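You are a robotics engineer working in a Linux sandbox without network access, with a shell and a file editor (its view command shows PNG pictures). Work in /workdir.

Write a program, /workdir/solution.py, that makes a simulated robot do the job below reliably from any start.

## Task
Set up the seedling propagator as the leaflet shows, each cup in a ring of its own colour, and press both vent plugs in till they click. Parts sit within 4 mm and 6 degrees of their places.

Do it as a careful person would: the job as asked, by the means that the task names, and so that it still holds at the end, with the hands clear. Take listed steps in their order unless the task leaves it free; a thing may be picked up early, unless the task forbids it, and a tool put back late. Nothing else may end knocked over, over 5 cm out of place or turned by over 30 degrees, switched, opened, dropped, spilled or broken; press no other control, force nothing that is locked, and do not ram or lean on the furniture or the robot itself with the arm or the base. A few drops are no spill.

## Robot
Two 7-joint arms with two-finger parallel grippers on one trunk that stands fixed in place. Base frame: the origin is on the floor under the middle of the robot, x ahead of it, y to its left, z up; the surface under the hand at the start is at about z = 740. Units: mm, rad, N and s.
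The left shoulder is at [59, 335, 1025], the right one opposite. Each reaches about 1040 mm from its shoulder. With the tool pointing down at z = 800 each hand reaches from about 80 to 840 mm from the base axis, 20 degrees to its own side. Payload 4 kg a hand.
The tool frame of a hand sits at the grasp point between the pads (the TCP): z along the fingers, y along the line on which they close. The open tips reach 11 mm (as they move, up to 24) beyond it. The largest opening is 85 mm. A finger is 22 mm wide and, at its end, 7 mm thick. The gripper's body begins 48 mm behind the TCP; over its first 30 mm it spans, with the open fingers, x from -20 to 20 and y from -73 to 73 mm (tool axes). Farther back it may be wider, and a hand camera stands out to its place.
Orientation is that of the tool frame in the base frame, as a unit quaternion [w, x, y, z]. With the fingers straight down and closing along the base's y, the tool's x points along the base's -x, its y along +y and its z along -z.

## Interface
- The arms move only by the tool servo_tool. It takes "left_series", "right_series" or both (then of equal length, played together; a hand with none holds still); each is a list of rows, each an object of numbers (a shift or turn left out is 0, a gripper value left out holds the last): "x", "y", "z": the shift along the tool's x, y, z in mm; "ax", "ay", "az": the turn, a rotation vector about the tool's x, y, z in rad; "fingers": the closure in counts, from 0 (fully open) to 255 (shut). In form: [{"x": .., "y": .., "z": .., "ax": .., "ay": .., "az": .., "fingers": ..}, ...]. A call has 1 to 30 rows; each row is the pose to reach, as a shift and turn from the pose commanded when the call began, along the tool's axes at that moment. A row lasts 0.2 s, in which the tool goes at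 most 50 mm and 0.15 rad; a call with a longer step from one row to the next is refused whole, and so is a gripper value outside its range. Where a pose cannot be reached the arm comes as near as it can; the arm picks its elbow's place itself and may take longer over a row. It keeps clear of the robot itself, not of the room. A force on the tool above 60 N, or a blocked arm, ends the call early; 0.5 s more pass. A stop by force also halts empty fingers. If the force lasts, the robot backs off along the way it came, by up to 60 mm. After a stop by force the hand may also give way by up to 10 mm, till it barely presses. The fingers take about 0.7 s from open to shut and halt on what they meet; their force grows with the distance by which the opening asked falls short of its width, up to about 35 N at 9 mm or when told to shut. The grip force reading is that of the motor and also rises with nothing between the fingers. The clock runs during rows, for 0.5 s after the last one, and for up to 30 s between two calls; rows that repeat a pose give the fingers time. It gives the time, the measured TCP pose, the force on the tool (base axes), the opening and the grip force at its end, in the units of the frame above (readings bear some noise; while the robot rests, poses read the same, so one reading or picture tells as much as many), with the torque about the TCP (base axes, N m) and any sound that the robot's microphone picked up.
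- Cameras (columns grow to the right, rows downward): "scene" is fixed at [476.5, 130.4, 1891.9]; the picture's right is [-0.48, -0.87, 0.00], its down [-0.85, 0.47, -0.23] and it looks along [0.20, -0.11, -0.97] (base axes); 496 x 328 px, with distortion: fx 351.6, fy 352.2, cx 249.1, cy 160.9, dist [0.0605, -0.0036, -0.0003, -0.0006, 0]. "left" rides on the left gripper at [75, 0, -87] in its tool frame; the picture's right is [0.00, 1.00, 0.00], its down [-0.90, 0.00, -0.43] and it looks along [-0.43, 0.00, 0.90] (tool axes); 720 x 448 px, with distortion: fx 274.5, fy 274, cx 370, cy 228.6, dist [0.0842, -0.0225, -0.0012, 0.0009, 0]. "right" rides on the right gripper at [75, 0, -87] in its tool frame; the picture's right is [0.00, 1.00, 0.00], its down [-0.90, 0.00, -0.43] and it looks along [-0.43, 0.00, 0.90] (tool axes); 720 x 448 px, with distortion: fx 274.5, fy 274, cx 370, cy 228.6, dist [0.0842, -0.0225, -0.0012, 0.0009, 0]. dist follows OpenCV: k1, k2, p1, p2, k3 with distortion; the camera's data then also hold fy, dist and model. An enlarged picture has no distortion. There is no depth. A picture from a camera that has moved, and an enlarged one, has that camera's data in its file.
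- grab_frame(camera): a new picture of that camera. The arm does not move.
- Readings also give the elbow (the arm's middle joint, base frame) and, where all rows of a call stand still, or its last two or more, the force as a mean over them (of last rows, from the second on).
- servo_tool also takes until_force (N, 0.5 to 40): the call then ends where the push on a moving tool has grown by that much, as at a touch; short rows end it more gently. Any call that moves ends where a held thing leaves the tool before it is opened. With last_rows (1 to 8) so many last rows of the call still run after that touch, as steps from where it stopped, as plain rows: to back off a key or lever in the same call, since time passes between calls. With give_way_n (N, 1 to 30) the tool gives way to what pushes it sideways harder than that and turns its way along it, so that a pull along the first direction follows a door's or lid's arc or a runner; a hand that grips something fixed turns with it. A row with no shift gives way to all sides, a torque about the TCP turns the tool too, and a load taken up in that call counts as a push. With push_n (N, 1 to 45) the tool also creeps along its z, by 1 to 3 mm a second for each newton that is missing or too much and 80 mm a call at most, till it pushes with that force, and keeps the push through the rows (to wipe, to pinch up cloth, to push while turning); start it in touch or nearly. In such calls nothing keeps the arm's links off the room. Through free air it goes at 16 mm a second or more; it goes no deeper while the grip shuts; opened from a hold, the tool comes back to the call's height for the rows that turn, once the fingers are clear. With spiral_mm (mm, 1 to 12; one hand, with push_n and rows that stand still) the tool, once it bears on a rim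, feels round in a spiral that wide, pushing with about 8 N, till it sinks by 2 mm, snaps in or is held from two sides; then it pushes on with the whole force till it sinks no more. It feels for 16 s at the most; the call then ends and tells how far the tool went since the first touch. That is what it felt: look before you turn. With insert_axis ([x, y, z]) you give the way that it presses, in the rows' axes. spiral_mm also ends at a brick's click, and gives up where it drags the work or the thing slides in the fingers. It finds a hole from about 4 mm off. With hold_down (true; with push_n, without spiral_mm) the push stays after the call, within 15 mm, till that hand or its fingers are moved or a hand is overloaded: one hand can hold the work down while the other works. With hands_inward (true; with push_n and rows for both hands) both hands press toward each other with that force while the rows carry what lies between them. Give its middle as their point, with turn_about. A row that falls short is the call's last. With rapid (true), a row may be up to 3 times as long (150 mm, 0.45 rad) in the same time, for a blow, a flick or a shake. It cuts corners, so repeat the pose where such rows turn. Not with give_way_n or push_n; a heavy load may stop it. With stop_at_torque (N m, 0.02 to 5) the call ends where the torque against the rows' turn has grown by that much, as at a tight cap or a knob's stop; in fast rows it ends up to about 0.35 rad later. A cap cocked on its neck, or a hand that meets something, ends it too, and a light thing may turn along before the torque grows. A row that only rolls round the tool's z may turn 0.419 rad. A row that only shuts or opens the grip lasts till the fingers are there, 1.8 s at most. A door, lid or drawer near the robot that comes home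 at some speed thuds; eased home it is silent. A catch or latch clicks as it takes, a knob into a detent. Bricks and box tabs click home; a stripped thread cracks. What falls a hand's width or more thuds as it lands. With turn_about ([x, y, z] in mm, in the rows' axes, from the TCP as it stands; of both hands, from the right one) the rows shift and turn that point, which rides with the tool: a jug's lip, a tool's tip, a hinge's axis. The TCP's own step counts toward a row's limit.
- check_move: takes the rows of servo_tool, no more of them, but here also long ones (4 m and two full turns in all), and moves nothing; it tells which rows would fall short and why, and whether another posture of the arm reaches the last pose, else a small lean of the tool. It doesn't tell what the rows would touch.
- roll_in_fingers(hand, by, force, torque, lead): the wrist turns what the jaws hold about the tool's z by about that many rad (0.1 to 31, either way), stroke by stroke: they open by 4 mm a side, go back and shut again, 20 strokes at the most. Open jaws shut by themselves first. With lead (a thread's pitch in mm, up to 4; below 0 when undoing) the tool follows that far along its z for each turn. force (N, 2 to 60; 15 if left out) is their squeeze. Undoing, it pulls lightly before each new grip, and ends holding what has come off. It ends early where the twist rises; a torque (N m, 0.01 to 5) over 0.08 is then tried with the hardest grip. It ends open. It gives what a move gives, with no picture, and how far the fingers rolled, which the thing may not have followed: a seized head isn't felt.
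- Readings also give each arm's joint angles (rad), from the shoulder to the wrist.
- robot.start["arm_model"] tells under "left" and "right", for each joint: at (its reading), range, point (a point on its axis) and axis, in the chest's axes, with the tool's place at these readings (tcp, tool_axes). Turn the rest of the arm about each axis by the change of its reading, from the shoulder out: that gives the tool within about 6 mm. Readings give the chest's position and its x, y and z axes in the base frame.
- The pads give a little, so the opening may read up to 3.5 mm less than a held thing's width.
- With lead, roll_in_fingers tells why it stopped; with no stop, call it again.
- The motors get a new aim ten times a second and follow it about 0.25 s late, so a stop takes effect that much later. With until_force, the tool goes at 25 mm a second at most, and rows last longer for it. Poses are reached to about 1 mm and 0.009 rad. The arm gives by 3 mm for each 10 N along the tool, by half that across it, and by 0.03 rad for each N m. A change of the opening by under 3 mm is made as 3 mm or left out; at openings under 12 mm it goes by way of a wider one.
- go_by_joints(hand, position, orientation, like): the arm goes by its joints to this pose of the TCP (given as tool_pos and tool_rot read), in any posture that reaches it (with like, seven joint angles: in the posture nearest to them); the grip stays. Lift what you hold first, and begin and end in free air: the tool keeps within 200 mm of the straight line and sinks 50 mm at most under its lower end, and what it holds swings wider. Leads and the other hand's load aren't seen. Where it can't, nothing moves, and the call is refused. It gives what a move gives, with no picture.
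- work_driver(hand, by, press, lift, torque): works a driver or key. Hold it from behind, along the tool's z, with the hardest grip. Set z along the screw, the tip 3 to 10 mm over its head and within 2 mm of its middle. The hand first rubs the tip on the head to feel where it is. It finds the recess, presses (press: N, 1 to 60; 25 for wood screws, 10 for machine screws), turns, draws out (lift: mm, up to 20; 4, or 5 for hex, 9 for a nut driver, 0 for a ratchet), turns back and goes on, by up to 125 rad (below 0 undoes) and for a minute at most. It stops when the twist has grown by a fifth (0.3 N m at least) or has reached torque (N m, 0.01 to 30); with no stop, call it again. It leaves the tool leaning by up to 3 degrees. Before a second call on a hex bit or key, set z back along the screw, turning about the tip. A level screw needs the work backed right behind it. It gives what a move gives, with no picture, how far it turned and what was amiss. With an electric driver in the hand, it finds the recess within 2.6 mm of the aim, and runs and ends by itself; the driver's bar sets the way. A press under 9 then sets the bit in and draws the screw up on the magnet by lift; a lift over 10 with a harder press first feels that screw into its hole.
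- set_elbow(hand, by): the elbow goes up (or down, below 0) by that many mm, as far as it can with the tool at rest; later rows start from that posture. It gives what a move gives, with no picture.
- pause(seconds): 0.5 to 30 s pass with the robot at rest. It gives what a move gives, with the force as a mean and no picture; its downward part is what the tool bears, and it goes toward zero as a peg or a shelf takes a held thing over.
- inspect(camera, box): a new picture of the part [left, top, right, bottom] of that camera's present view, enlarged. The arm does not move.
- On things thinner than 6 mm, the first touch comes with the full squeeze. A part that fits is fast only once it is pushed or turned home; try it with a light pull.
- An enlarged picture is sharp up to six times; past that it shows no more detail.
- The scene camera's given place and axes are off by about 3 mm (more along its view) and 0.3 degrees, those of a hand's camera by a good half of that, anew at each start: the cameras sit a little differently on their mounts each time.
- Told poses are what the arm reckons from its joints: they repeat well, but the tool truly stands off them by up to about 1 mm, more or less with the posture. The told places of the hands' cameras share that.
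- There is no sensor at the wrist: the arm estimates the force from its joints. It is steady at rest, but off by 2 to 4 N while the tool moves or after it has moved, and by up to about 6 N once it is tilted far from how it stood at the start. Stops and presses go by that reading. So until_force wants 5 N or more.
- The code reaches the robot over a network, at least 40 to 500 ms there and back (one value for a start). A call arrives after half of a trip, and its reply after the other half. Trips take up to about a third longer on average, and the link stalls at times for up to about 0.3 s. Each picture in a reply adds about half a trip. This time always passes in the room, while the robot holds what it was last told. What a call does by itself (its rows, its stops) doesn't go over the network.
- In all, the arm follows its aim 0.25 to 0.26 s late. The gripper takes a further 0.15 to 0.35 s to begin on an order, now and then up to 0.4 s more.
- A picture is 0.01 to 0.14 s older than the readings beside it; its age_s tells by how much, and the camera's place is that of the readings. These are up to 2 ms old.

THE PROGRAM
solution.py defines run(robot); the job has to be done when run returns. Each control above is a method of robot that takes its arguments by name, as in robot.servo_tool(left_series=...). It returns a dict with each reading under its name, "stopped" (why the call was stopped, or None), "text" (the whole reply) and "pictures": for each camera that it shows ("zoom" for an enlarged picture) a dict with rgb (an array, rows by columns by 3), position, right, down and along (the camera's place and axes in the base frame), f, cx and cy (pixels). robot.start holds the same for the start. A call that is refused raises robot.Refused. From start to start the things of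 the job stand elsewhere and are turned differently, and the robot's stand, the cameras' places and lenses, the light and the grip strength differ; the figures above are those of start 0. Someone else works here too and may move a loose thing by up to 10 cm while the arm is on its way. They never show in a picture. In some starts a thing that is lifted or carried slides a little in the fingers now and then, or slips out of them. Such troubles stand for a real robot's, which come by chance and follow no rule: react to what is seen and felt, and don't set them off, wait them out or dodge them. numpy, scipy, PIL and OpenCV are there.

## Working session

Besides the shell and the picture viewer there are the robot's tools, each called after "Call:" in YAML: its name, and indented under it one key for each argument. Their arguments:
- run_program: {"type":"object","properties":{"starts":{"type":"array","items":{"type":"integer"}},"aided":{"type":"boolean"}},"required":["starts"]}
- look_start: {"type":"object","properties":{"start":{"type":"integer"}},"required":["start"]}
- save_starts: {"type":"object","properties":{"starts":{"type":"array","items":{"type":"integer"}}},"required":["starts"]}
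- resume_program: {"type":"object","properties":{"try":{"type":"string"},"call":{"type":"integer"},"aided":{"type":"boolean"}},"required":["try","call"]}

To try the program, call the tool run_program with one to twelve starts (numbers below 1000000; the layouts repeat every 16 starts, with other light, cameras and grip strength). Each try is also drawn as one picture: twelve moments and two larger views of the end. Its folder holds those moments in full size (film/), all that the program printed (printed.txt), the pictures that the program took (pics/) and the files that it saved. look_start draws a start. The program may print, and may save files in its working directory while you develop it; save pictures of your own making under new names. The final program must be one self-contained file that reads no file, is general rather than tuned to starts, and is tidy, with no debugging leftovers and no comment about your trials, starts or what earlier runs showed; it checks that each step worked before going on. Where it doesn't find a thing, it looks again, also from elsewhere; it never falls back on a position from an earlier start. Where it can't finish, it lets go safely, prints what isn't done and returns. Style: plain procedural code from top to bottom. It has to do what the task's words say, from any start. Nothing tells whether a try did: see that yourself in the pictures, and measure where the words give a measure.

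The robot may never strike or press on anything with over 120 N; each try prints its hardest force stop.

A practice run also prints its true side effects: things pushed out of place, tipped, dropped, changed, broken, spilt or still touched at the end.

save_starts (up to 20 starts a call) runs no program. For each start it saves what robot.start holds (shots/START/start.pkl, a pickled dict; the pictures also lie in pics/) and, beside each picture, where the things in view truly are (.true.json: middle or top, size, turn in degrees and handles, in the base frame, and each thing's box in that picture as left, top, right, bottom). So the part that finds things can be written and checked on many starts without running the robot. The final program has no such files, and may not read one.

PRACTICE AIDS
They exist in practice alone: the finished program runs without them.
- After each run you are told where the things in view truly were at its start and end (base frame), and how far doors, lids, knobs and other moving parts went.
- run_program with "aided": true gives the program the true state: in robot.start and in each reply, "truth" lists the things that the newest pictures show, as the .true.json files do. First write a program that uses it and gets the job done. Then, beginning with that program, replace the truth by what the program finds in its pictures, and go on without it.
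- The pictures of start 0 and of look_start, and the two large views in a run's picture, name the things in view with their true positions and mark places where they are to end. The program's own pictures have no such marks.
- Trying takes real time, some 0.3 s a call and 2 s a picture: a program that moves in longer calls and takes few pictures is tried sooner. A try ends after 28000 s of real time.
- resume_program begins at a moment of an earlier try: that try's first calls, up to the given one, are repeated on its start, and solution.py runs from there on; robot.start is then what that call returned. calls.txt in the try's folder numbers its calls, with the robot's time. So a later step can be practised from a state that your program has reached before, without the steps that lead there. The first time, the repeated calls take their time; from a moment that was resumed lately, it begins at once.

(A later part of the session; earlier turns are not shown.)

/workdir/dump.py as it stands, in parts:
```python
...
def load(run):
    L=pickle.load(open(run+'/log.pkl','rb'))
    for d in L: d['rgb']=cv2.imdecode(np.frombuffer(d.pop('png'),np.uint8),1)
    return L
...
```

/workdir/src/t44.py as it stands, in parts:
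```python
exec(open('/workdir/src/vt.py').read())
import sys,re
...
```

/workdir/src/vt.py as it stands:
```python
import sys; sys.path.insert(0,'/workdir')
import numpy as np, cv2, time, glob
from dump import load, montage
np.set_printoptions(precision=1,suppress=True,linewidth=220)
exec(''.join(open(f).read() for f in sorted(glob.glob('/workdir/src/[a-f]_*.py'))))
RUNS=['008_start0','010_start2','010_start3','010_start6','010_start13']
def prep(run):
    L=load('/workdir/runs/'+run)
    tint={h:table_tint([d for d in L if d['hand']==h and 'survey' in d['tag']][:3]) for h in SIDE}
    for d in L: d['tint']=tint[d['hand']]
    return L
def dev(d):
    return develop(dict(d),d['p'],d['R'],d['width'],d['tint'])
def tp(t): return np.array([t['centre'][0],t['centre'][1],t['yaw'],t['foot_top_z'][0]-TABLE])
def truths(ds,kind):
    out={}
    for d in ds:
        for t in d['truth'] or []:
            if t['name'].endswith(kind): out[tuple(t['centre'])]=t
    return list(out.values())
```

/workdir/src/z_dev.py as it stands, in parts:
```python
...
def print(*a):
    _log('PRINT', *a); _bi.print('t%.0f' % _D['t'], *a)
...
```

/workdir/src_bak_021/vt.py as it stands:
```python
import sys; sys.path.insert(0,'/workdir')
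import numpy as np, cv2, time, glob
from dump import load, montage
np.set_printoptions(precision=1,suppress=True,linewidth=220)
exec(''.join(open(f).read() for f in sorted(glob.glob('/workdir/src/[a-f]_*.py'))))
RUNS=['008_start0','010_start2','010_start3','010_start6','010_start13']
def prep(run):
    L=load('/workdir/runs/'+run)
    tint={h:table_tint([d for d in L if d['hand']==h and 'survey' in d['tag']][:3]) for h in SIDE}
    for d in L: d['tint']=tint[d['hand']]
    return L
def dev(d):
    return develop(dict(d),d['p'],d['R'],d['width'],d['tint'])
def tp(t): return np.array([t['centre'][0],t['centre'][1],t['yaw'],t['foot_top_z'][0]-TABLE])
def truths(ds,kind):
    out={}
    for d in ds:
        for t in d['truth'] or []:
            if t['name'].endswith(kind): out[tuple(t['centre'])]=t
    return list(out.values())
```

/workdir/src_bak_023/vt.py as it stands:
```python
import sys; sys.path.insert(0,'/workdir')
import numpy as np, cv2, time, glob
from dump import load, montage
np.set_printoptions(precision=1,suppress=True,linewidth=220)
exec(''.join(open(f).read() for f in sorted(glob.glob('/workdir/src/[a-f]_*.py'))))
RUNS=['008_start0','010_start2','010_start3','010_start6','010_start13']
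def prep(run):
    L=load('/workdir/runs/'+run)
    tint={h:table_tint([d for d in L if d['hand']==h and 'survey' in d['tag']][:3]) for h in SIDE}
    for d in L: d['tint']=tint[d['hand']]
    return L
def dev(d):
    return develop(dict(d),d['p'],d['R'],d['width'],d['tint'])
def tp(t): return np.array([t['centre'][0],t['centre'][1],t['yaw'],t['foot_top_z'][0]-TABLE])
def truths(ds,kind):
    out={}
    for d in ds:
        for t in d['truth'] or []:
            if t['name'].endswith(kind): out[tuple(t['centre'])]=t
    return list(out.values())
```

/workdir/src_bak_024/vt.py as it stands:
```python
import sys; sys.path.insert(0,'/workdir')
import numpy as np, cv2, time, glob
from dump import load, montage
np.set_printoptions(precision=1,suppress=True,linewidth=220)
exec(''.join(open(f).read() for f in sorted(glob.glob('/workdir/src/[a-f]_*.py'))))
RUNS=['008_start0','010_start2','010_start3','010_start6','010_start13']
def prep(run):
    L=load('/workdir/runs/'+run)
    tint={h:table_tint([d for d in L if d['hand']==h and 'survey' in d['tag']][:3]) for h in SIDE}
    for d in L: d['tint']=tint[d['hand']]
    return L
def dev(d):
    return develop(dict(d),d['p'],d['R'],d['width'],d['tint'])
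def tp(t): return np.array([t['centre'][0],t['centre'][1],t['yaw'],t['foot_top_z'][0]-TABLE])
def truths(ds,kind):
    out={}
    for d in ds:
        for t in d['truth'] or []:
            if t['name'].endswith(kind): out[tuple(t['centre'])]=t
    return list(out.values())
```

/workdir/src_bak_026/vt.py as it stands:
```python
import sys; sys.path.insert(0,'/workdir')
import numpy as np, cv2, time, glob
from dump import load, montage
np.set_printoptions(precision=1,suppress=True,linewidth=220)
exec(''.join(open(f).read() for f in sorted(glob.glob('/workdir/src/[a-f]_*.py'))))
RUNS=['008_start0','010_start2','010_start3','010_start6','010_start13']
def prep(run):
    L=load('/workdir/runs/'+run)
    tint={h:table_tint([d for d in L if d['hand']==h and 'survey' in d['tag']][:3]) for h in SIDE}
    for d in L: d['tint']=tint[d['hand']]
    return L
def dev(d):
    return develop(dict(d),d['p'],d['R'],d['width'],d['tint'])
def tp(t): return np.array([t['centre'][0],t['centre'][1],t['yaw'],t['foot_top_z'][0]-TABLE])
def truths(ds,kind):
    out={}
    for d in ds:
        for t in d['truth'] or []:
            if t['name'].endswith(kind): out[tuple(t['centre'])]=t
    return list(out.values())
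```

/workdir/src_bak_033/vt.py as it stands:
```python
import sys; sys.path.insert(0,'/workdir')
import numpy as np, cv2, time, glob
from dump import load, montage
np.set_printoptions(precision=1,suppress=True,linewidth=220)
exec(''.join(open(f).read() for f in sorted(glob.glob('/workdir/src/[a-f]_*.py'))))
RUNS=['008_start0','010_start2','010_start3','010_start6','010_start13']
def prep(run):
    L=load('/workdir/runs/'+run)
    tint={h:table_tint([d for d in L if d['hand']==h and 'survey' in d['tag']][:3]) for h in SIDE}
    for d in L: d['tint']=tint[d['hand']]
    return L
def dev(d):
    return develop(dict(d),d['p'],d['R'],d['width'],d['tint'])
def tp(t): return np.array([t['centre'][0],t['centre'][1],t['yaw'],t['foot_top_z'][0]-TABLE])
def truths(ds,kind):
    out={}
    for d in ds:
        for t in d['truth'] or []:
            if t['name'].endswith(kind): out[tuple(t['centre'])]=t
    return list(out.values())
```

Call:
run_program:
  starts: [134,153,154,155,156,158,159,152]
  aided: true

```text
start 134: the program ran to its end; ended at 774 s after 357 calls; force stops 0; side effects: none; picture: runs/036_start134/film.png
truly, at the start (base frame, mm): deck leg middle [715.0, 264.0, 762.0], turned -85.0 degrees; deck leg middle [685.0, 101.0, 762.0], turned -65.0 degrees; deck leg middle [731.0, 87.0, 762.0], turned -111.0 degrees; deck leg middle [537.0, 213.0, 762.0], turned 68.0 degrees; cup deck middle [917.0, -500.0, 756.0], turned -85.0 degrees; red seedling cup middle [717.0, -332.0, 782.0], turned 148.0 degrees; white seedling cup middle [592.0, -333.0, 782.0], turned 178.0 degrees; yellow seedling cup middle [676.0, -635.0, 782.0], turned -151.0 degrees; yellow seedling cup middle [607.0, -431.0, 782.0], turned 65.0 degrees; white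 seedling cup middle [604.0, -118.0, 782.0], turned 15.0 degrees; red seedling cup middle [723.0, -440.0, 782.0], turned -106.0 degrees; clear dome middle [908.0, 230.0, 805.0], turned -178.0 degrees; vent plug middle [636.0, -51.0, 749.0], turned 117.0 degrees; vent plug middle [647.0, -213.0, 749.0], turned -108.0 degrees
truly, at the end (base frame, mm): deck leg middle [709.0, -46.0, 766.0], turned -67.0 degrees; deck leg middle [709.0, -244.0, 766.0], turned -101.0 degrees; deck leg middle [835.0, -244.0, 766.0], turned -138.0 degrees; deck leg middle [835.0, -46.0, 766.0], turned 72.0 degrees; cup deck middle [772.0, -145.0, 794.0], turned -90.0 degrees; red seedling cup middle [815.0, -78.0, 791.0], turned 125.0 degrees; white seedling cup middle [815.0, -144.0, 791.0], turned -179.0 degrees; yellow seedling cup middle [814.0, -211.0, 791.0], turned -58.0 degrees; yellow seedling cup middle [731.0, -77.0, 791.0], turned 33.0 degrees; white seedling cup middle [730.0, -144.0, 791.0], turned 9.0 degrees; red seedling cup middle [731.0, -210.0, 791.0], turned -48.0 degrees; clear dome middle [772.0, -148.0, 823.0], turned 90.0 degrees; vent plug middle [772.0, -73.0, 874.0], turned 102.0 degrees; vent plug middle [771.0, -223.0, 874.0], turned -100.0 degrees
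t471 MESS cup
t528 Looking again, as a cup is out of its place
t654 MESS dome [-0. -3.  0.]
t774 The propagator is set up.
t774 calls 357 elbow-wall 218 lens {'l': 1.003, 'r': 0.997} cpu 95

start 153: the program ran to its end; ended at 786 s after 413 calls; force stops 0; side effects: none; picture: runs/036_start153/film.png
truly, at the start (base frame, mm): deck leg middle [671.0, 174.0, 762.0], turned 106.0 degrees; deck leg middle [679.0, 300.0, 762.0], turned 83.0 degrees; deck leg middle [632.0, 215.0, 762.0], turned -4.0 degrees; deck leg middle [582.0, 97.0, 762.0], turned -132.0 degrees; cup deck middle [872.0, -285.0, 756.0], turned -102.0 degrees; red seedling cup middle [716.0, -384.0, 782.0], turned -55.0 degrees; white seedling cup middle [651.0, 87.0, 782.0], turned -62.0 degrees; yellow seedling cup middle [608.0, -384.0, 782.0], turned 7.0 degrees; yellow seedling cup middle [715.0, -263.0, 782.0], turned -38.0 degrees; white seedling cup middle [615.0, -245.0, 782.0], turned -89.0 degrees; red seedling cup middle [641.0, -50.0, 782.0], turned -178.0 degrees; clear dome middle [835.0, 325.0, 805.0], turned 75.0 degrees; vent plug middle [604.0, 12.0, 749.0], turned -16.0 degrees; vent plug middle [674.0, -166.0, 749.0], turned 166.0 degrees
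truly, at the end (base frame, mm): deck leg middle [884.0, -92.0, 766.0], turned 74.0 degrees; deck leg middle [759.0, 107.0, 766.0], turned 85.0 degrees; deck leg middle [885.0, 106.0, 766.0], turned 1.0 degrees; deck leg middle [758.0, -91.0, 766.0], turned -120.0 degrees; cup deck middle [822.0, 8.0, 794.0], turned -90.0 degrees; red seedling cup middle [779.0, -57.0, 791.0], turned 32.0 degrees; white seedling cup middle [780.0, 8.0, 791.0], turned -64.0 degrees; yellow seedling cup middle [864.0, -58.0, 791.0], turned 59.0 degrees; yellow seedling cup middle [780.0, 75.0, 791.0], turned -37.0 degrees; white seedling cup middle [865.0, 7.0, 791.0], turned -89.0 degrees; red seedling cup middle [864.0, 73.0, 791.0], turned 166.0 degrees; clear dome middle [821.0, 6.0, 823.0], turned 90.0 degrees; vent plug middle [822.0, 81.0, 874.0], turned -6.0 degrees; vent plug middle [821.0, -69.0, 874.0], turned 170.0 degrees
t451 MESS cup
t478 Looking again, as a cup is out of its place
t584 MESS dome [-3.  0.  0.]
t606 Looking again, as the dome stays on the rim
t786 The propagator is set up.
t786 calls 413 elbow-wall 178 lens {'l': 0.998, 'r': 1.001} cpu 107

start 154: the program ran to its end; ended at 667 s after 372 calls; force stops 0; side effects: none; picture: runs/036_start154/film.png
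truly, at the start (base frame, mm): deck leg middle [647.0, 240.0, 762.0], turned 32.0 degrees; deck leg middle [548.0, 417.0, 762.0], turned 134.0 degrees; deck leg middle [641.0, 310.0, 762.0], turned -104.0 degrees; deck leg middle [588.0, 237.0, 762.0], turned -147.0 degrees; cup deck middle [732.0, -217.0, 756.0], turned -79.0 degrees; red seedling cup middle [581.0, -272.0, 782.0], turned -147.0 degrees; white seedling cup middle [543.0, 46.0, 782.0], turned 60.0 degrees; yellow seedling cup middle [820.0, -403.0, 782.0], turned -2.0 degrees; yellow seedling cup middle [627.0, -35.0, 782.0], turned -169.0 degrees; white seedling cup middle [613.0, 30.0, 782.0], turned 176.0 degrees; red seedling cup middle [568.0, -182.0, 782.0], turned -174.0 degrees; clear dome middle [841.0, 433.0, 805.0], turned -151.0 degrees; vent plug middle [626.0, 143.0, 749.0], turned 143.0 degrees; vent plug middle [543.0, -64.0, 749.0], turned 59.0 degrees
truly, at the end (base frame, mm): deck leg middle [709.0, -44.0, 766.0], turned -48.0 degrees; deck leg middle [710.0, 154.0, 766.0], turned 130.0 degrees; deck leg middle [836.0, 153.0, 766.0], turned -94.0 degrees; deck leg middle [834.0, -45.0, 766.0], turned 178.0 degrees; cup deck middle [772.0, 55.0, 794.0], turned -91.0 degrees; red seedling cup middle [730.0, -11.0, 791.0], turned -86.0 degrees; white seedling cup middle [730.0, 55.0, 791.0], turned 68.0 degrees; yellow seedling cup middle [814.0, -11.0, 791.0], turned 75.0 degrees; yellow seedling cup middle [731.0, 120.0, 791.0], turned 175.0 degrees; white seedling cup middle [814.0, 54.0, 791.0], turned -168.0 degrees; red seedling cup middle [815.0, 120.0, 791.0], turned 164.0 degrees; clear dome middle [772.0, 54.0, 823.0], turned -90.0 degrees; vent plug middle [773.0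, 129.0, 874.0], turned 145.0 degrees; vent plug middle [772.0, -21.0, 874.0], turned 56.0 degrees
t409 MESS cup
t455 Looking again, as a cup is out of its place
t560 MESS dome [-0. -3.  0.]
t667 The propagator is set up.
t667 calls 372 elbow-wall 178 lens {'l': 1.009, 'r': 1.003} cpu 94

start 155: the program ran to its end; ended at 1104 s after 480 calls; force stops 0; side effects: none; picture: runs/036_start155/film.png
truly, at the start (base frame, mm): deck leg middle [634.0, 6.0, 762.0], turned 113.0 degrees; deck leg middle [722.0, 71.0, 762.0], turned -101.0 degrees; deck leg middle [681.0, 154.0, 762.0], turned -80.0 degrees; deck leg middle [620.0, 122.0, 762.0], turned -113.0 degrees; cup deck middle [876.0, -469.0, 756.0], turned 92.0 degrees; red seedling cup middle [711.0, -325.0, 782.0], turned -175.0 degrees; white seedling cup middle [611.0, -97.0, 782.0], turned 168.0 degrees; yellow seedling cup middle [678.0, -532.0, 782.0], turned 23.0 degrees; yellow seedling cup middle [616.0, -276.0, 782.0], turned -124.0 degrees; white seedling cup middle [551.0, -450.0, 782.0], turned 21.0 degrees; red seedling cup middle [682.0, -428.0, 782.0], turned 95.0 degrees; clear dome middle [841.0, 276.0, 805.0], turned -114.0 degrees; vent plug middle [642.0, 252.0, 749.0], turned 114.0 degrees; vent plug middle [580.0, 196.0, 749.0], turned -67.0 degrees; propagator base middle [773.0, -95.0, 755.0], turned -90.0 degrees
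truly, at the end (base frame, mm): deck leg middle [835.0, -194.0, 766.0], turned 100.0 degrees; deck leg middle [709.0, -195.0, 766.0], turned 170.0 degrees; deck leg middle [708.0, 3.0, 766.0], turned -57.0 degrees; deck leg middle [834.0, 4.0, 766.0], turned -100.0 degrees; cup deck middle [771.0, -96.0, 794.0], turned 90.0 degrees; red seedling cup middle [812.0, -29.0, 791.0], turned 156.0 degrees; white seedling cup middle [813.0, -95.0, 791.0], turned 143.0 degrees; yellow seedling cup middle [814.0, -162.0, 791.0], turned 111.0 degrees; yellow seedling cup middle [729.0, -30.0, 791.0], turned -125.0 degrees; white seedling cup middle [730.0, -96.0, 791.0], turned 52.0 degrees; red seedling cup middle [728.0, -162.0, 791.0], turned 146.0 degrees; clear dome middle [770.0, -97.0, 823.0], turned -90.0 degrees; vent plug middle [770.0, -22.0, 874.0], turned 99.0 degrees; vent plug middle [771.0, -172.0, 874.0], turned -96.0 degrees
t268 MESS deck
t390 Looking again, as the deck has come off its legs
t788 MESS cup
t816 Looking again, as a cup is out of its place
t962 MESS dome [0. 3. 0.]
t1104 The propagator is set up.
t1104 calls 480 elbow-wall 218 lens {'l': 0.997, 'r': 0.991} cpu 133

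start 156: the program ran to its end; ended at 765 s after 395 calls; force stops 0; side effects: none; picture: runs/036_start156/film.png
truly, at the start (base frame, mm): deck leg middle [531.0, -295.0, 762.0], turned 166.0 degrees; deck leg middle [547.0, 242.0, 762.0], turned 11.0 degrees; deck leg middle [599.0, 127.0, 762.0], turned 166.0 degrees; deck leg middle [624.0, 308.0, 762.0], turned 117.0 degrees; cup deck middle [813.0, -420.0, 756.0], turned -90.0 degrees; red seedling cup middle [615.0, -364.0, 782.0], turned -13.0 degrees; white seedling cup middle [544.0, -585.0, 782.0], turned -84.0 degrees; yellow seedling cup middle [677.0, -562.0, 782.0], turned -57.0 degrees; yellow seedling cup middle [627.0, -469.0, 782.0], turned 6.0 degrees; white seedling cup middle [627.0, -279.0, 782.0], turned -143.0 degrees; red seedling cup middle [533.0, -367.0, 782.0], turned 147.0 degrees; clear dome middle [805.0, 226.0, 805.0], turned -95.0 degrees; vent plug middle [563.0, -208.0, 749.0], turned 114.0 degrees; vent plug middle [610.0, 31.0, 749.0], turned 82.0 degrees
truly, at the end (base frame, mm): deck leg middle [834.0, -243.0, 766.0], turned 169.0 degrees; deck leg middle [835.0, -46.0, 766.0], turned 14.0 degrees; deck leg middle [708.0, -243.0, 766.0], turned 134.0 degrees; deck leg middle [709.0, -45.0, 766.0], turned 132.0 degrees; cup deck middle [772.0, -145.0, 794.0], turned -90.0 degrees; red seedling cup middle [815.0, -78.0, 791.0], turned -35.0 degrees; white seedling cup middle [815.0, -145.0, 791.0], turned -54.0 degrees; yellow seedling cup middle [815.0, -210.0, 791.0], turned 39.0 degrees; yellow seedling cup middle [730.0, -78.0, 791.0], turned -28.0 degrees; white seedling cup middle [730.0, -145.0, 791.0], turned -126.0 degrees;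 red seedling cup middle [731.0, -211.0, 791.0], turned -162.0 degrees; clear dome middle [772.0, -143.0, 823.0], turned -91.0 degrees; vent plug middle [771.0, -218.0, 874.0], turned 110.0 degrees; vent plug middle [772.0, -68.0, 874.0], turned 80.0 degrees
t466 MESS cup
t491 Looking again, as a cup is out of its place
t587 Looking again, as the left hand did not get through: stopped in row 3 (left hand): the held thing left the tool; the commanded pose is now the measured one
t658 MESS dome [3. 0. 0.]
t765 The propagator is set up.
t765 calls 395 elbow-wall 168 lens {'l': 1.004, 'r': 0.996} cpu 108

start 158: the program ran to its end; ended at 950 s after 496 calls; force stops 0; side effects: none; picture: runs/036_start158/film.png
truly, at the start (base frame, mm): deck leg middle [549.0, 257.0, 762.0], turned -37.0 degrees; deck leg middle [638.0, 16.0, 762.0], turned -167.0 degrees; deck leg middle [635.0, -148.0, 762.0], turned 80.0 degrees; deck leg middle [591.0, 186.0, 762.0], turned 180.0 degrees; cup deck middle [854.0, -460.0, 756.0], turned -125.0 degrees; red seedling cup middle [640.0, -503.0, 782.0], turned 137.0 degrees; white seedling cup middle [651.0, -317.0, 782.0], turned -178.0 degrees; yellow seedling cup middle [626.0, -231.0, 782.0], turned 114.0 degrees; yellow seedling cup middle [574.0, -313.0, 782.0], turned 11.0 degrees; white seedling cup middle [535.0, -498.0, 782.0], turned 178.0 degrees; red seedling cup middle [555.0, -181.0, 782.0], turned 90.0 degrees; clear dome middle [786.0, 221.0, 805.0], turned 166.0 degrees; vent plug middle [534.0, 95.0, 749.0], turned 172.0 degrees; vent plug middle [646.0, -402.0, 749.0], turned -35.0 degrees; propagator base middle [773.0, -95.0, 755.0], turned -90.0 degrees
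truly, at the end (base frame, mm): deck leg middle [709.0, 5.0, 766.0], turned -24.0 degrees; deck leg middle [709.0, -192.0, 766.0], turned 157.0 degrees; deck leg middle [835.0, -193.0, 766.0], turned 83.0 degrees; deck leg middle [835.0, 6.0, 766.0], turned -165.0 degrees; cup deck middle [772.0, -94.0, 794.0], turned -90.0 degrees; red seedling cup middle [729.0, -160.0, 791.0], turned -135.0 degrees; white seedling cup middle [730.0, -93.0, 791.0], turned -171.0 degrees; yellow seedling cup middle [730.0, -28.0, 791.0], turned 110.0 degrees; yellow seedling cup middle [815.0, -161.0, 791.0], turned 83.0 degrees; white seedling cup middle [815.0, -94.0, 791.0], turned -167.0 degrees; red seedling cup middle [815.0, -29.0, 791.0], turned 66.0 degrees; clear dome middle [774.0, -94.0, 823.0], turned 90.0 degrees; vent plug middle [774.0, -19.0, 874.0], turned 171.0 degrees; vent plug middle [773.0, -169.0, 874.0], turned -17.0 degrees
t214 MESS deck
t316 Looking again, as the deck has come off its legs
t637 MESS cup
t684 Looking again, as a cup is out of its place
t737 Looking again, as the cup is not between the fingers
t838 MESS dome [2.1 2.1 0. ]
t950 The propagator is set up.
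t950 calls 496 elbow-wall 214 lens {'l': 1.0, 'r': 0.992} cpu 150

start 159: the program ran to its end; ended at 818 s after 443 calls; force stops 0; side effects: none; picture: runs/036_start159/film.png
truly, at the start (base frame, mm): deck leg middle [661.0, 330.0, 762.0], turned 168.0 degrees; deck leg middle [624.0, 85.0, 762.0], turned 66.0 degrees; deck leg middle [646.0, 137.0, 762.0], turned 72.0 degrees; deck leg middle [541.0, 123.0, 762.0], turned 127.0 degrees; cup deck middle [829.0, -325.0, 756.0], turned -88.0 degrees; red seedling cup middle [534.0, -345.0, 782.0], turned -56.0 degrees; white seedling cup middle [626.0, -491.0, 782.0], turned -141.0 degrees; yellow seedling cup middle [671.0, -410.0, 782.0], turned 50.0 degrees; yellow seedling cup middle [610.0, -39.0, 782.0], turned 56.0 degrees; white seedling cup middle [655.0, -245.0, 782.0], turned -103.0 degrees; red seedling cup middle [599.0, -150.0, 782.0], turned -117.0 degrees; clear dome middle [817.0, 305.0, 805.0], turned -90.0 degrees; vent plug middle [539.0, 255.0, 749.0], turned 79.0 degrees; vent plug middle [597.0, -216.0, 749.0], turned -2.0 degrees; propagator base middle [773.0, -45.0, 755.0], turned -90.0 degrees
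truly, at the end (base frame, mm): deck leg middle [711.0, 54.0, 766.0], turned 177.0 degrees; deck leg middle [711.0, -144.0, 766.0], turned 28.0 degrees; deck leg middle [837.0, 54.0, 766.0], turned 52.0 degrees; cup deck middle [775.0, -45.0, 794.0], turned -90.0 degrees; red seedling cup middle [734.0, -110.0, 791.0], turned 24.0 degrees; white seedling cup middle [733.0, -45.0, 791.0], turned -105.0 degrees; yellow seedling cup middle [817.0, -111.0, 791.0], turned 132.0 degrees; yellow seedling cup middle [734.0, 21.0, 791.0], turned 44.0 degrees; white seedling cup middle [817.0, -45.0, 791.0], turned -110.0 degrees; red seedling cup middle [817.0, 21.0, 791.0], turned -150.0 degrees; clear dome middle [776.0, -44.0, 823.0], turned -90.0 degrees; vent plug middle [776.0, 31.0, 874.0], turned 72.0 degrees; vent plug middle [776.0, -119.0, 874.0], turned 3.0 degrees
t416 Looking again, as the cup is not between the fingers
t469 MESS cup
t493 Looking again, as a cup is out of its place
t600 MESS dome [3. 0. 0.]
t688 Looking again, as the plug did not click
t818 The propagator is set up.
t818 calls 443 elbow-wall 171 lens {'l': 1.01, 'r': 1.007} cpu 121

start 152: the program ran to its end; ended at 2088 s after 881 calls; force stops 0; side effects: none; picture: runs/036_start152/film.png
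truly, at the start (base frame, mm): deck leg middle [627.0, -29.0, 762.0], turned 77.0 degrees; deck leg middle [609.0, 237.0, 762.0], turned 91.0 degrees; deck leg middle [546.0, 14.0, 762.0], turned 30.0 degrees; deck leg middle [652.0, 104.0, 762.0], turned 94.0 degrees; cup deck middle [824.0, -368.0, 756.0], turned -90.0 degrees; red seedling cup middle [661.0, -454.0, 782.0], turned 2.0 degrees; white seedling cup middle [550.0, -283.0, 782.0], turned -62.0 degrees; yellow seedling cup middle [669.0, -574.0, 782.0], turned 23.0 degrees; yellow seedling cup middle [618.0, -374.0, 782.0], turned -16.0 degrees; white seedling cup middle [589.0, -166.0, 782.0], turned 86.0 degrees; red seedling cup middle [683.0, -279.0, 782.0], turned 18.0 degrees; clear dome middle [888.0, 288.0, 805.0], turned -155.0 degrees; vent plug middle [586.0, 133.0, 749.0], turned -104.0 degrees; vent plug middle [549.0, -59.0, 749.0], turned -23.0 degrees; propagator base middle [773.0, -95.0, 755.0], turned -90.0 degrees
truly, at the end (base frame, mm): deck leg middle [709.0, -191.0, 760.0], turned -28.0 degrees; deck leg middle [721.0, -3.0, 758.0], turned 80.0 degrees; deck leg middle [836.0, -192.0, 767.0], turned 147.0 degrees; deck leg middle [841.0, 11.0, 761.0], turned 127.0 degrees; cup deck middle [769.0, -93.0, 788.0], turned -88.0 degrees; red seedling cup middle [730.0, -159.0, 787.0], turned 102.0 degrees; white seedling cup middle [811.0, -93.0, 787.0], turned 29.0 degrees; yellow seedling cup middle [726.0, -30.0, 786.0], turned 19.0 degrees; yellow seedling cup middle [813.0, -157.0, 790.0], turned 105.0 degrees; white seedling cup middle [726.0, -94.0, 786.0], turned 81.0 degrees; red seedling cup middle [810.0, -28.0, 786.0], turned -120.0 degrees; clear dome middle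 [773.0, -94.0, 823.0], turned -90.0 degrees; vent plug middle [773.0, -19.0, 874.0], turned -109.0 degrees; vent plug middle [774.0, -169.0, 874.0], turned -39.0 degrees
t160 Looking again, as the left hand did not get through: stopped in row 5 (left hand): the held thing left the tool; the commanded pose is now the measured one
t224 Looking again, as the fallen leg was not gripped
t290 Looking again, as the fallen leg was not gripped
t506 MESS deck
t615 Looking again, as the deck has come off its legs
t917 Looking again, as the deck has come off its legs
t1119 Looking again, as a leg is out of its place
t1630 MESS cup
t1683 Looking again, as a cup is out of its place
t1745 Looking again, as the cup is not between the fingers
t1864 MESS dome [2.1 2.1 0. ]
t1883 Looking again, as the dome stays on the rim
t2088 The propagator is set up.
t2088 calls 881 elbow-wall 274 lens {'l': 0.995, 'r': 0.994} cpu 419 deck leg TILT 99 at [709.0, -191.0, 760.0] deck leg TILT 83 at [721.0, -3.0, 758.0] deck leg TILT 87 at [841.0, 11.0, 761.0]
```

```bash
cd /workdir; for s in 134 153 154 155 156 158 159 152; do echo -n "$s: "; grep -E "FELT1 .*dome true" runs/036_start$s/log.txt | sed -e 's/.*short \([-0-9.]*\) .*true off \(\[[^]]*\]\) yaw \(.*\) z \(.*\) tilt \(.*\)/\1\2z\4t\5/' | tr -s ' ' | tr '\n' ';'; echo; done; for s in 158 159 152; do grep -B5 "cup is not between" runs/036_start$s/log.txt | cut -c1-110; done; grep -B22 "did not click" runs/036_start159/log.txt | grep -v "fit\|pic" | sed -e 's/el\[[^]]*\] q\[[^]]*\]//' | cut -c1-200
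```

```text
134: 12.7[ 1. -3.]z28t0;1.7[ 0. -1.]z18t0;
153: 13.2[-3. 0.]z30t0;12.3[-2. 1.]z27t1;11.6[1. 3.]z26t1;1.4[0. 0.]z18t0;
154: 11.2[ 1. -4.]z26t1;1.2[ 0. -1.]z18t0;
155: 11.3[0. 3.]z27t1;11.0[0. 3.]z26t1;1.2[ 0. -1.]z18t0;
156: 12.5[5. 0.]z29t0;2.2[2. 1.]z18t0;
158: 12.9[4. 2.]z30t0;0.7[2. 2.]z18t0;
159: 12.3[ 3. -1.]z29t0;0.9[1. 0.]z18t0;
152: 12.2[0. 1.]z29t0;11.1[0. 2.]z27t1;11.5[3. 1.]z28t1;1.7[1. 1.]z18t0;
  #379 734 pick/move r [747.6, -175.7, 867.0] F[-0.7, -1.1, 0.5] w63.2 el[344, -269, 1328] q[0.2, 0.8, 0.0, 1.
  #380 737 pick/feel_down/feel_down/move r [748.5, -175.8, 808.9] F[1.6, 0.3, -0.6] w63.2 el[372, -260, 1297] 
    FELT10 short 0.1 miss [0.7 0. ] 
  #381 pic 80 pick/look
    fit cup 0.25 [ 752.4 -180.1    0.     9. ] err [ -1.6  -5.1   0.  -34. ] tilt 0
PRINT Looking again, as the cup is not between the fingers
  #226 413 pick/move r [530.5, -345.5, 857.0] F[0.3, -1.1, -0.5] w63.2 el[235, -356, 1406] q[-0.1, 0.4, -0.1, 
  #227 416 pick/feel_down/feel_down/move r [531.2, -346.7, 800.5] F[0.1, -1.6, -0.2] w63.2 el[295, -391, 1368]
    FELT10 short 0.5 miss [ 0.1 -0.7] 
  #228 pic 48 pick/look
    fit cup 0.05 [ 531.7 -351.     0.     0. ] err [-13.3  59.    0.    0. ] tilt 0
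PRINT Looking again, as the cup is not between the fingers
  #723 1742 pick/move r [752.5, -168.5, 866.6] F[-0.9, 1.2, 1.0] w63.2 el[329, -171, 1307] q[0.6, 0.8, 0.6, 1.
  #724 1745 pick/feel_down/feel_down/move r [753.1, -168.0, 809.3] F[-0.9, 1.3, 0.8] w63.2 el[358, -189, 1284]
    FELT10 short 0.5 miss [0.3 0.2] 
  #725 pic 171 pick/look
    fit cup 0.24 [ 758.9 -162.1    0.     9. ] err [  4.9   8.9   0.  -30. ] tilt 3
PRINT Looking again, as the cup is not between the fingers
  #354 664 seated/travel/move l [743.2, 43.4, 1007.5] F[1.4, 0.6, 2.4] w85.1   [('stops so far', 3)]
  #356 666 press/move l [774.7, 30.9, 939.7] F[1.6, -0.1, 2.0] w0.0   [('stops so far', 3)]
  #357 667 press/move l [772.5, 30.6, 916.1] F[1.2, -0.4, 1.9] w0.0   [('stops so far', 3)]
  #358 669 press/feel_down/feel_down/move l [774.3, 30.4, 910.3] F[0.3, 1.3, 2.5] w0.0  stopped in row 5 (left hand): the force on the tool changed by as much as was asked; the commanded pose now li [
    FELT3 short 8.2 miss [ 0.7 -0.5] 
  #359 671 press l [772.9, 30.9, 909.4] F[4.6, -0.7, 19.7] w0.0   [('stops so far', 3)]
  #360 674 press l [772.5, 31.1, 909.1] F[3.6, 0.3, 27.3] w0.0   [('stops so far', 3)]
  #361 677 press l [772.7, 31.2, 909.7] F[-0.2, 2.5, 4.6] w0.0  stopped in row 10 (left hand): the arm was blocked; the commanded pose is now the measured one [('stops so far', 4)]
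  #362 680 press l [773.1, 31.4, 909.2] F[1.8, 1.3, 5.5] w0.0  stopped in row 10 (left hand): the arm was blocked; the commanded pose is now the measured one [('stops so far', 5)]
  #363 683 press l [772.8, 31.5, 909.0] F[2.0, 1.9, 5.5] w0.0  stopped in row 10 (left hand): the arm was blocked; the commanded pose is now the measured one [('stops so far', 6)]
  #364 685 press l [779.6, 28.8, 961.3] F[1.1, 0.7, 0.9] w0.0   [('stops so far', 6)]
  #365 688 seated/travel/move l [743.3, 43.1, 1008.0] F[1.3, 1.1, 2.0] w85.1   [('stops so far', 6)]
PRINT Looking again, as the plug did not click
```

```bash
cd /workdir; cat > src/t46.py <<'E'
exec(open('/workdir/src/vt.py').read())
import sys
L=load(glob.glob('/workdir/runs/'+sys.argv[1].replace('_','_start'))[0]); last=None
for i,d in enumerate(L):
    if not d['truth']: continue
    legs=[t for t in truths([d],'leg') if t['centre'][2]>755]; k=truths([d],'deck'); b=truths([d],'base')
    s=(sorted(t['tilt'] for t in legs if t['tilt']>3),[(int(t['foot_top_z'][0]),t['tilt']) for t in k])
    if s!=last and k: print(i,d['tag'],s,[(tp(k[0])-tp(b[0]))[:3]] if b else ''); last=s
E
OMP_NUM_THREADS=1 timeout 200 python3 src/t46.py 036_152 | cut -c1-200 | head -40; grep -nE "PRINT|MESS|FELT3.*(deck|cup) true|SLID" runs/036_start152/log.txt | cut -c1-150 | sed -n '4,70p'
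```

```text
0 survey  ([], [(740, 0)]) 
54 aim/look deck ([], [(807, 0)]) [array([-59.,   2.,   1.])]
55 look deck ([], [(789, 0)]) [array([5., 7., 4.])]
60 seated/look cup ([14], [(777, 5)]) [array([9., 7., 7.])]
68 pick/look cup ([17], [(777, 5)]) [array([10.,  7.,  8.])]
69 examine/examine/look deck ([5, 80], [(757, 8)]) [array([11.,  9., 10.])]
71 sight_base/look deck ([80], [(740, 0)]) [array([  65., -407.,  -17.])]
74 aim/look deck ([80], [(807, 0)]) [array([-59.,   2.,   1.])]
75 seated/look deck ([80], [(778, 0)]) [array([1., 0., 1.])]
79 seated/look cup ([80], [(777, 1)]) [array([1., 0., 1.])]
83 seated/look cup ([80], [(777, 0)]) [array([1., 0., 1.])]
87 seated/look cup ([61, 82, 108], [(753, 6)]) [array([-5., 40.,  1.])]
100 examine/examine/look cup ([61, 82, 108], [(752, 6)]) [array([-6., 40.,  1.])]
106 examine/examine/look deck ([70, 82, 108, 114], [(758, 4)]) [array([-6., 39.,  1.])]
108 sight_base/look deck ([70, 82, 108], [(740, 0)]) [array([  11., -410.,  -16.])]
136 aim/look deck ([70, 82, 108], [(806, 1)]) [array([-59.,   0.,   0.])]
137 seated/look deck ([70, 80, 106], [(766, 3)]) [array([-3., -2.,  1.])]
157 seated/look cup ([70, 84, 106], [(765, 3)]) [array([-3.,  1.,  0.])]
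180 aim/look cup ([70, 84, 105], [(765, 3)]) [array([-3.,  1.,  1.])]
181 seated/look cup ([70, 84, 109], [(765, 3)]) [array([-3.,  1.,  1.])]
186 survey dome ([76, 83, 103], [(765, 3)]) 
196 seated/look dome ([82, 87, 102], [(765, 3)]) [array([-4.,  2.,  1.])]
200 seated/look plug ([82, 87, 101], [(765, 3)]) [array([-4.,  2.,  1.])]
201 seated/look plug ([83, 86, 100], [(765, 3)]) [array([-4.,  2.,  1.])]
205 seated/look plug ([83, 87, 99], [(765, 3)]) [array([-4.,  2.,  1.])]
231:PRINT Looking again, as the fallen leg was not gripped
259:SLID deck leg 359.1 tool frame [-0.8  0.   0.5] world [-0.6 -0.8  0.1] tilt 1 at [574.0, 362.0, 789.0]
368:MESS deck
369:PRINT MESS deck
417:    FELT3 short 11.9 miss [ 0.9 -0.3] cup true off [1.1 0.1] yaw 0 z 20 tilt 1
421:    FELT3 short 11.9 miss [ 0.4 -0.6] cup true off [-0.9  0.8] yaw 0 z 20 tilt 0
426:SLID white seedling cup 567.0 tool frame [ 0.2  0.4 -0.1] world [ 0.1 -0.4  0.2] tilt 4 at [825.0, -85.0, 802.0]
428:    FELT3 short 11.5 miss [0.6 0.6] cup true off [1.2 0.3] yaw 0 z 18 tilt 4
432:    FELT3 short 10.7 miss [0.2 0.3] cup true off [-0.8  1.6] yaw 0 z 17 tilt 4
438:    FELT3 short 10.8 miss [0.4 0.4] cup true off [ 0.2 -1.7] yaw 0 z 17 tilt 4
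443:    FELT3 short 10.7 miss [ 0.7 -0.8] cup true off [-0.8  0.6] yaw 0 z 17 tilt 4
447:    FELT3 short 11.3 miss [0.9 0.4] cup true off [ 1.2 -0.7] yaw 0 z 18 tilt 4
451:    FELT3 short 10.7 miss [0.7 0.4] cup true off [-0.8 -0.7] yaw 0 z 17 tilt 5
456:    FELT3 short 11.3 miss [1.1 0.1] cup true off [0.3 0.9] yaw 0 z 18 tilt 4
469:PRINT Looking again, as the deck has come off its legs
521:SLID cup deck 716.0 tool frame [-0.3  0.  -0.2] world [-0.3  0.1  0. ] tilt 5 at [838.0, -504.0, 765.0]
559:    FELT3 short 1.1 miss [ 0.3 -0.2] deck true off [1. 0.] yaw 1 z 38 tilt 0
591:    FELT3 short 1.1 miss [0.5 0.4] cup true off [0.  0.3] yaw 0 z 10 tilt 0
629:    FELT3 short 1.2 miss [ 0.4 -0.4] cup true off [1.2 0.3] yaw 0 z 9 tilt 1
667:    FELT3 short 0.5 miss [0.7 1.5] cup true off [-1.1  2.3] yaw 0 z 8 tilt 1
706:    FELT3 short -0.1 miss [ 0.2 -0.2] cup true off [-3.   0.7] yaw 0 z 7 tilt 0
719:PRINT Looking again, as the deck has come off its legs
836:PRINT Looking again, as a leg is out of its place
896:SLID deck leg 1281.6 tool frame [-0.1  0.   0.1] world [ 0.  -0.  -0.1] tilt 1 at [695.0, 332.0, 814.0]
984:    FELT3 short 0.3 miss [-0.   0.2] deck true off [ 1. -1.] yaw 0 z 38 tilt 0
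1006:SLID white seedling cup 1437.5 tool frame [-4.4 -0.4  8.3] world [ 0.3  0.4 -9.4] tilt 2 at [762.0, -96.0, 876.0]
1019:    FELT3 short 7.1 miss [ 0.5 -0.2] cup true off [ 1.  -0.5] yaw 0 z 5 tilt 2
1056:    FELT3 short -0.3 miss [ 0.5 -0.2] cup true off [1.2 1.3] yaw 0 z 8 tilt 0
1096:    FELT3 short 0.6 miss [0.6 0. ] cup true off [ 1.9 -0.7] yaw 0 z 8 tilt 0
1135:    FELT3 short 0.2 miss [ 0.3 -0.1] cup true off [-0.  -1.3] yaw 0 z 8 tilt 1
1171:    FELT3 short 0.4 miss [-0.4  0.3] cup true off [-0.9 -1.3] yaw 0 z 8 tilt 2
1197:MESS cup
1198:PRINT MESS cup
1241:PRINT Looking again, as a cup is out of its place
1270:PRINT Looking again, as the cup is not between the fingers
1313:    FELT3 short 0.5 miss [0.6 0.7] cup true off [-1.3 -0.6] yaw 0 z 5 tilt 3
1359:PRINT MESS dome [2.1 2.1 0. ]
1371:PRINT Looking again, as the dome stays on the rim
1372:SLID clear dome 1887.9 tool frame [-2.8  0.3  2.7] world [-0.1 -0.3 -3.8] tilt 1 at [663.0, 370.0, 894.0]
1374:SLID clear dome 1889.2 tool frame [-4.2  0.1  4.1] world [-0.  -0.1 -5.8] tilt 0 at [666.0, 370.0, 836.0]
1539:PRINT The propagator is set up.
1540:PRINT calls 881 elbow-wall 274 lens {'l': 0.995, 'r': 0.994} cpu 419 deck leg TILT 99 at [709.0, -191.0, 760.0] deck leg TILT 83 at [721.0, -3.0,
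```

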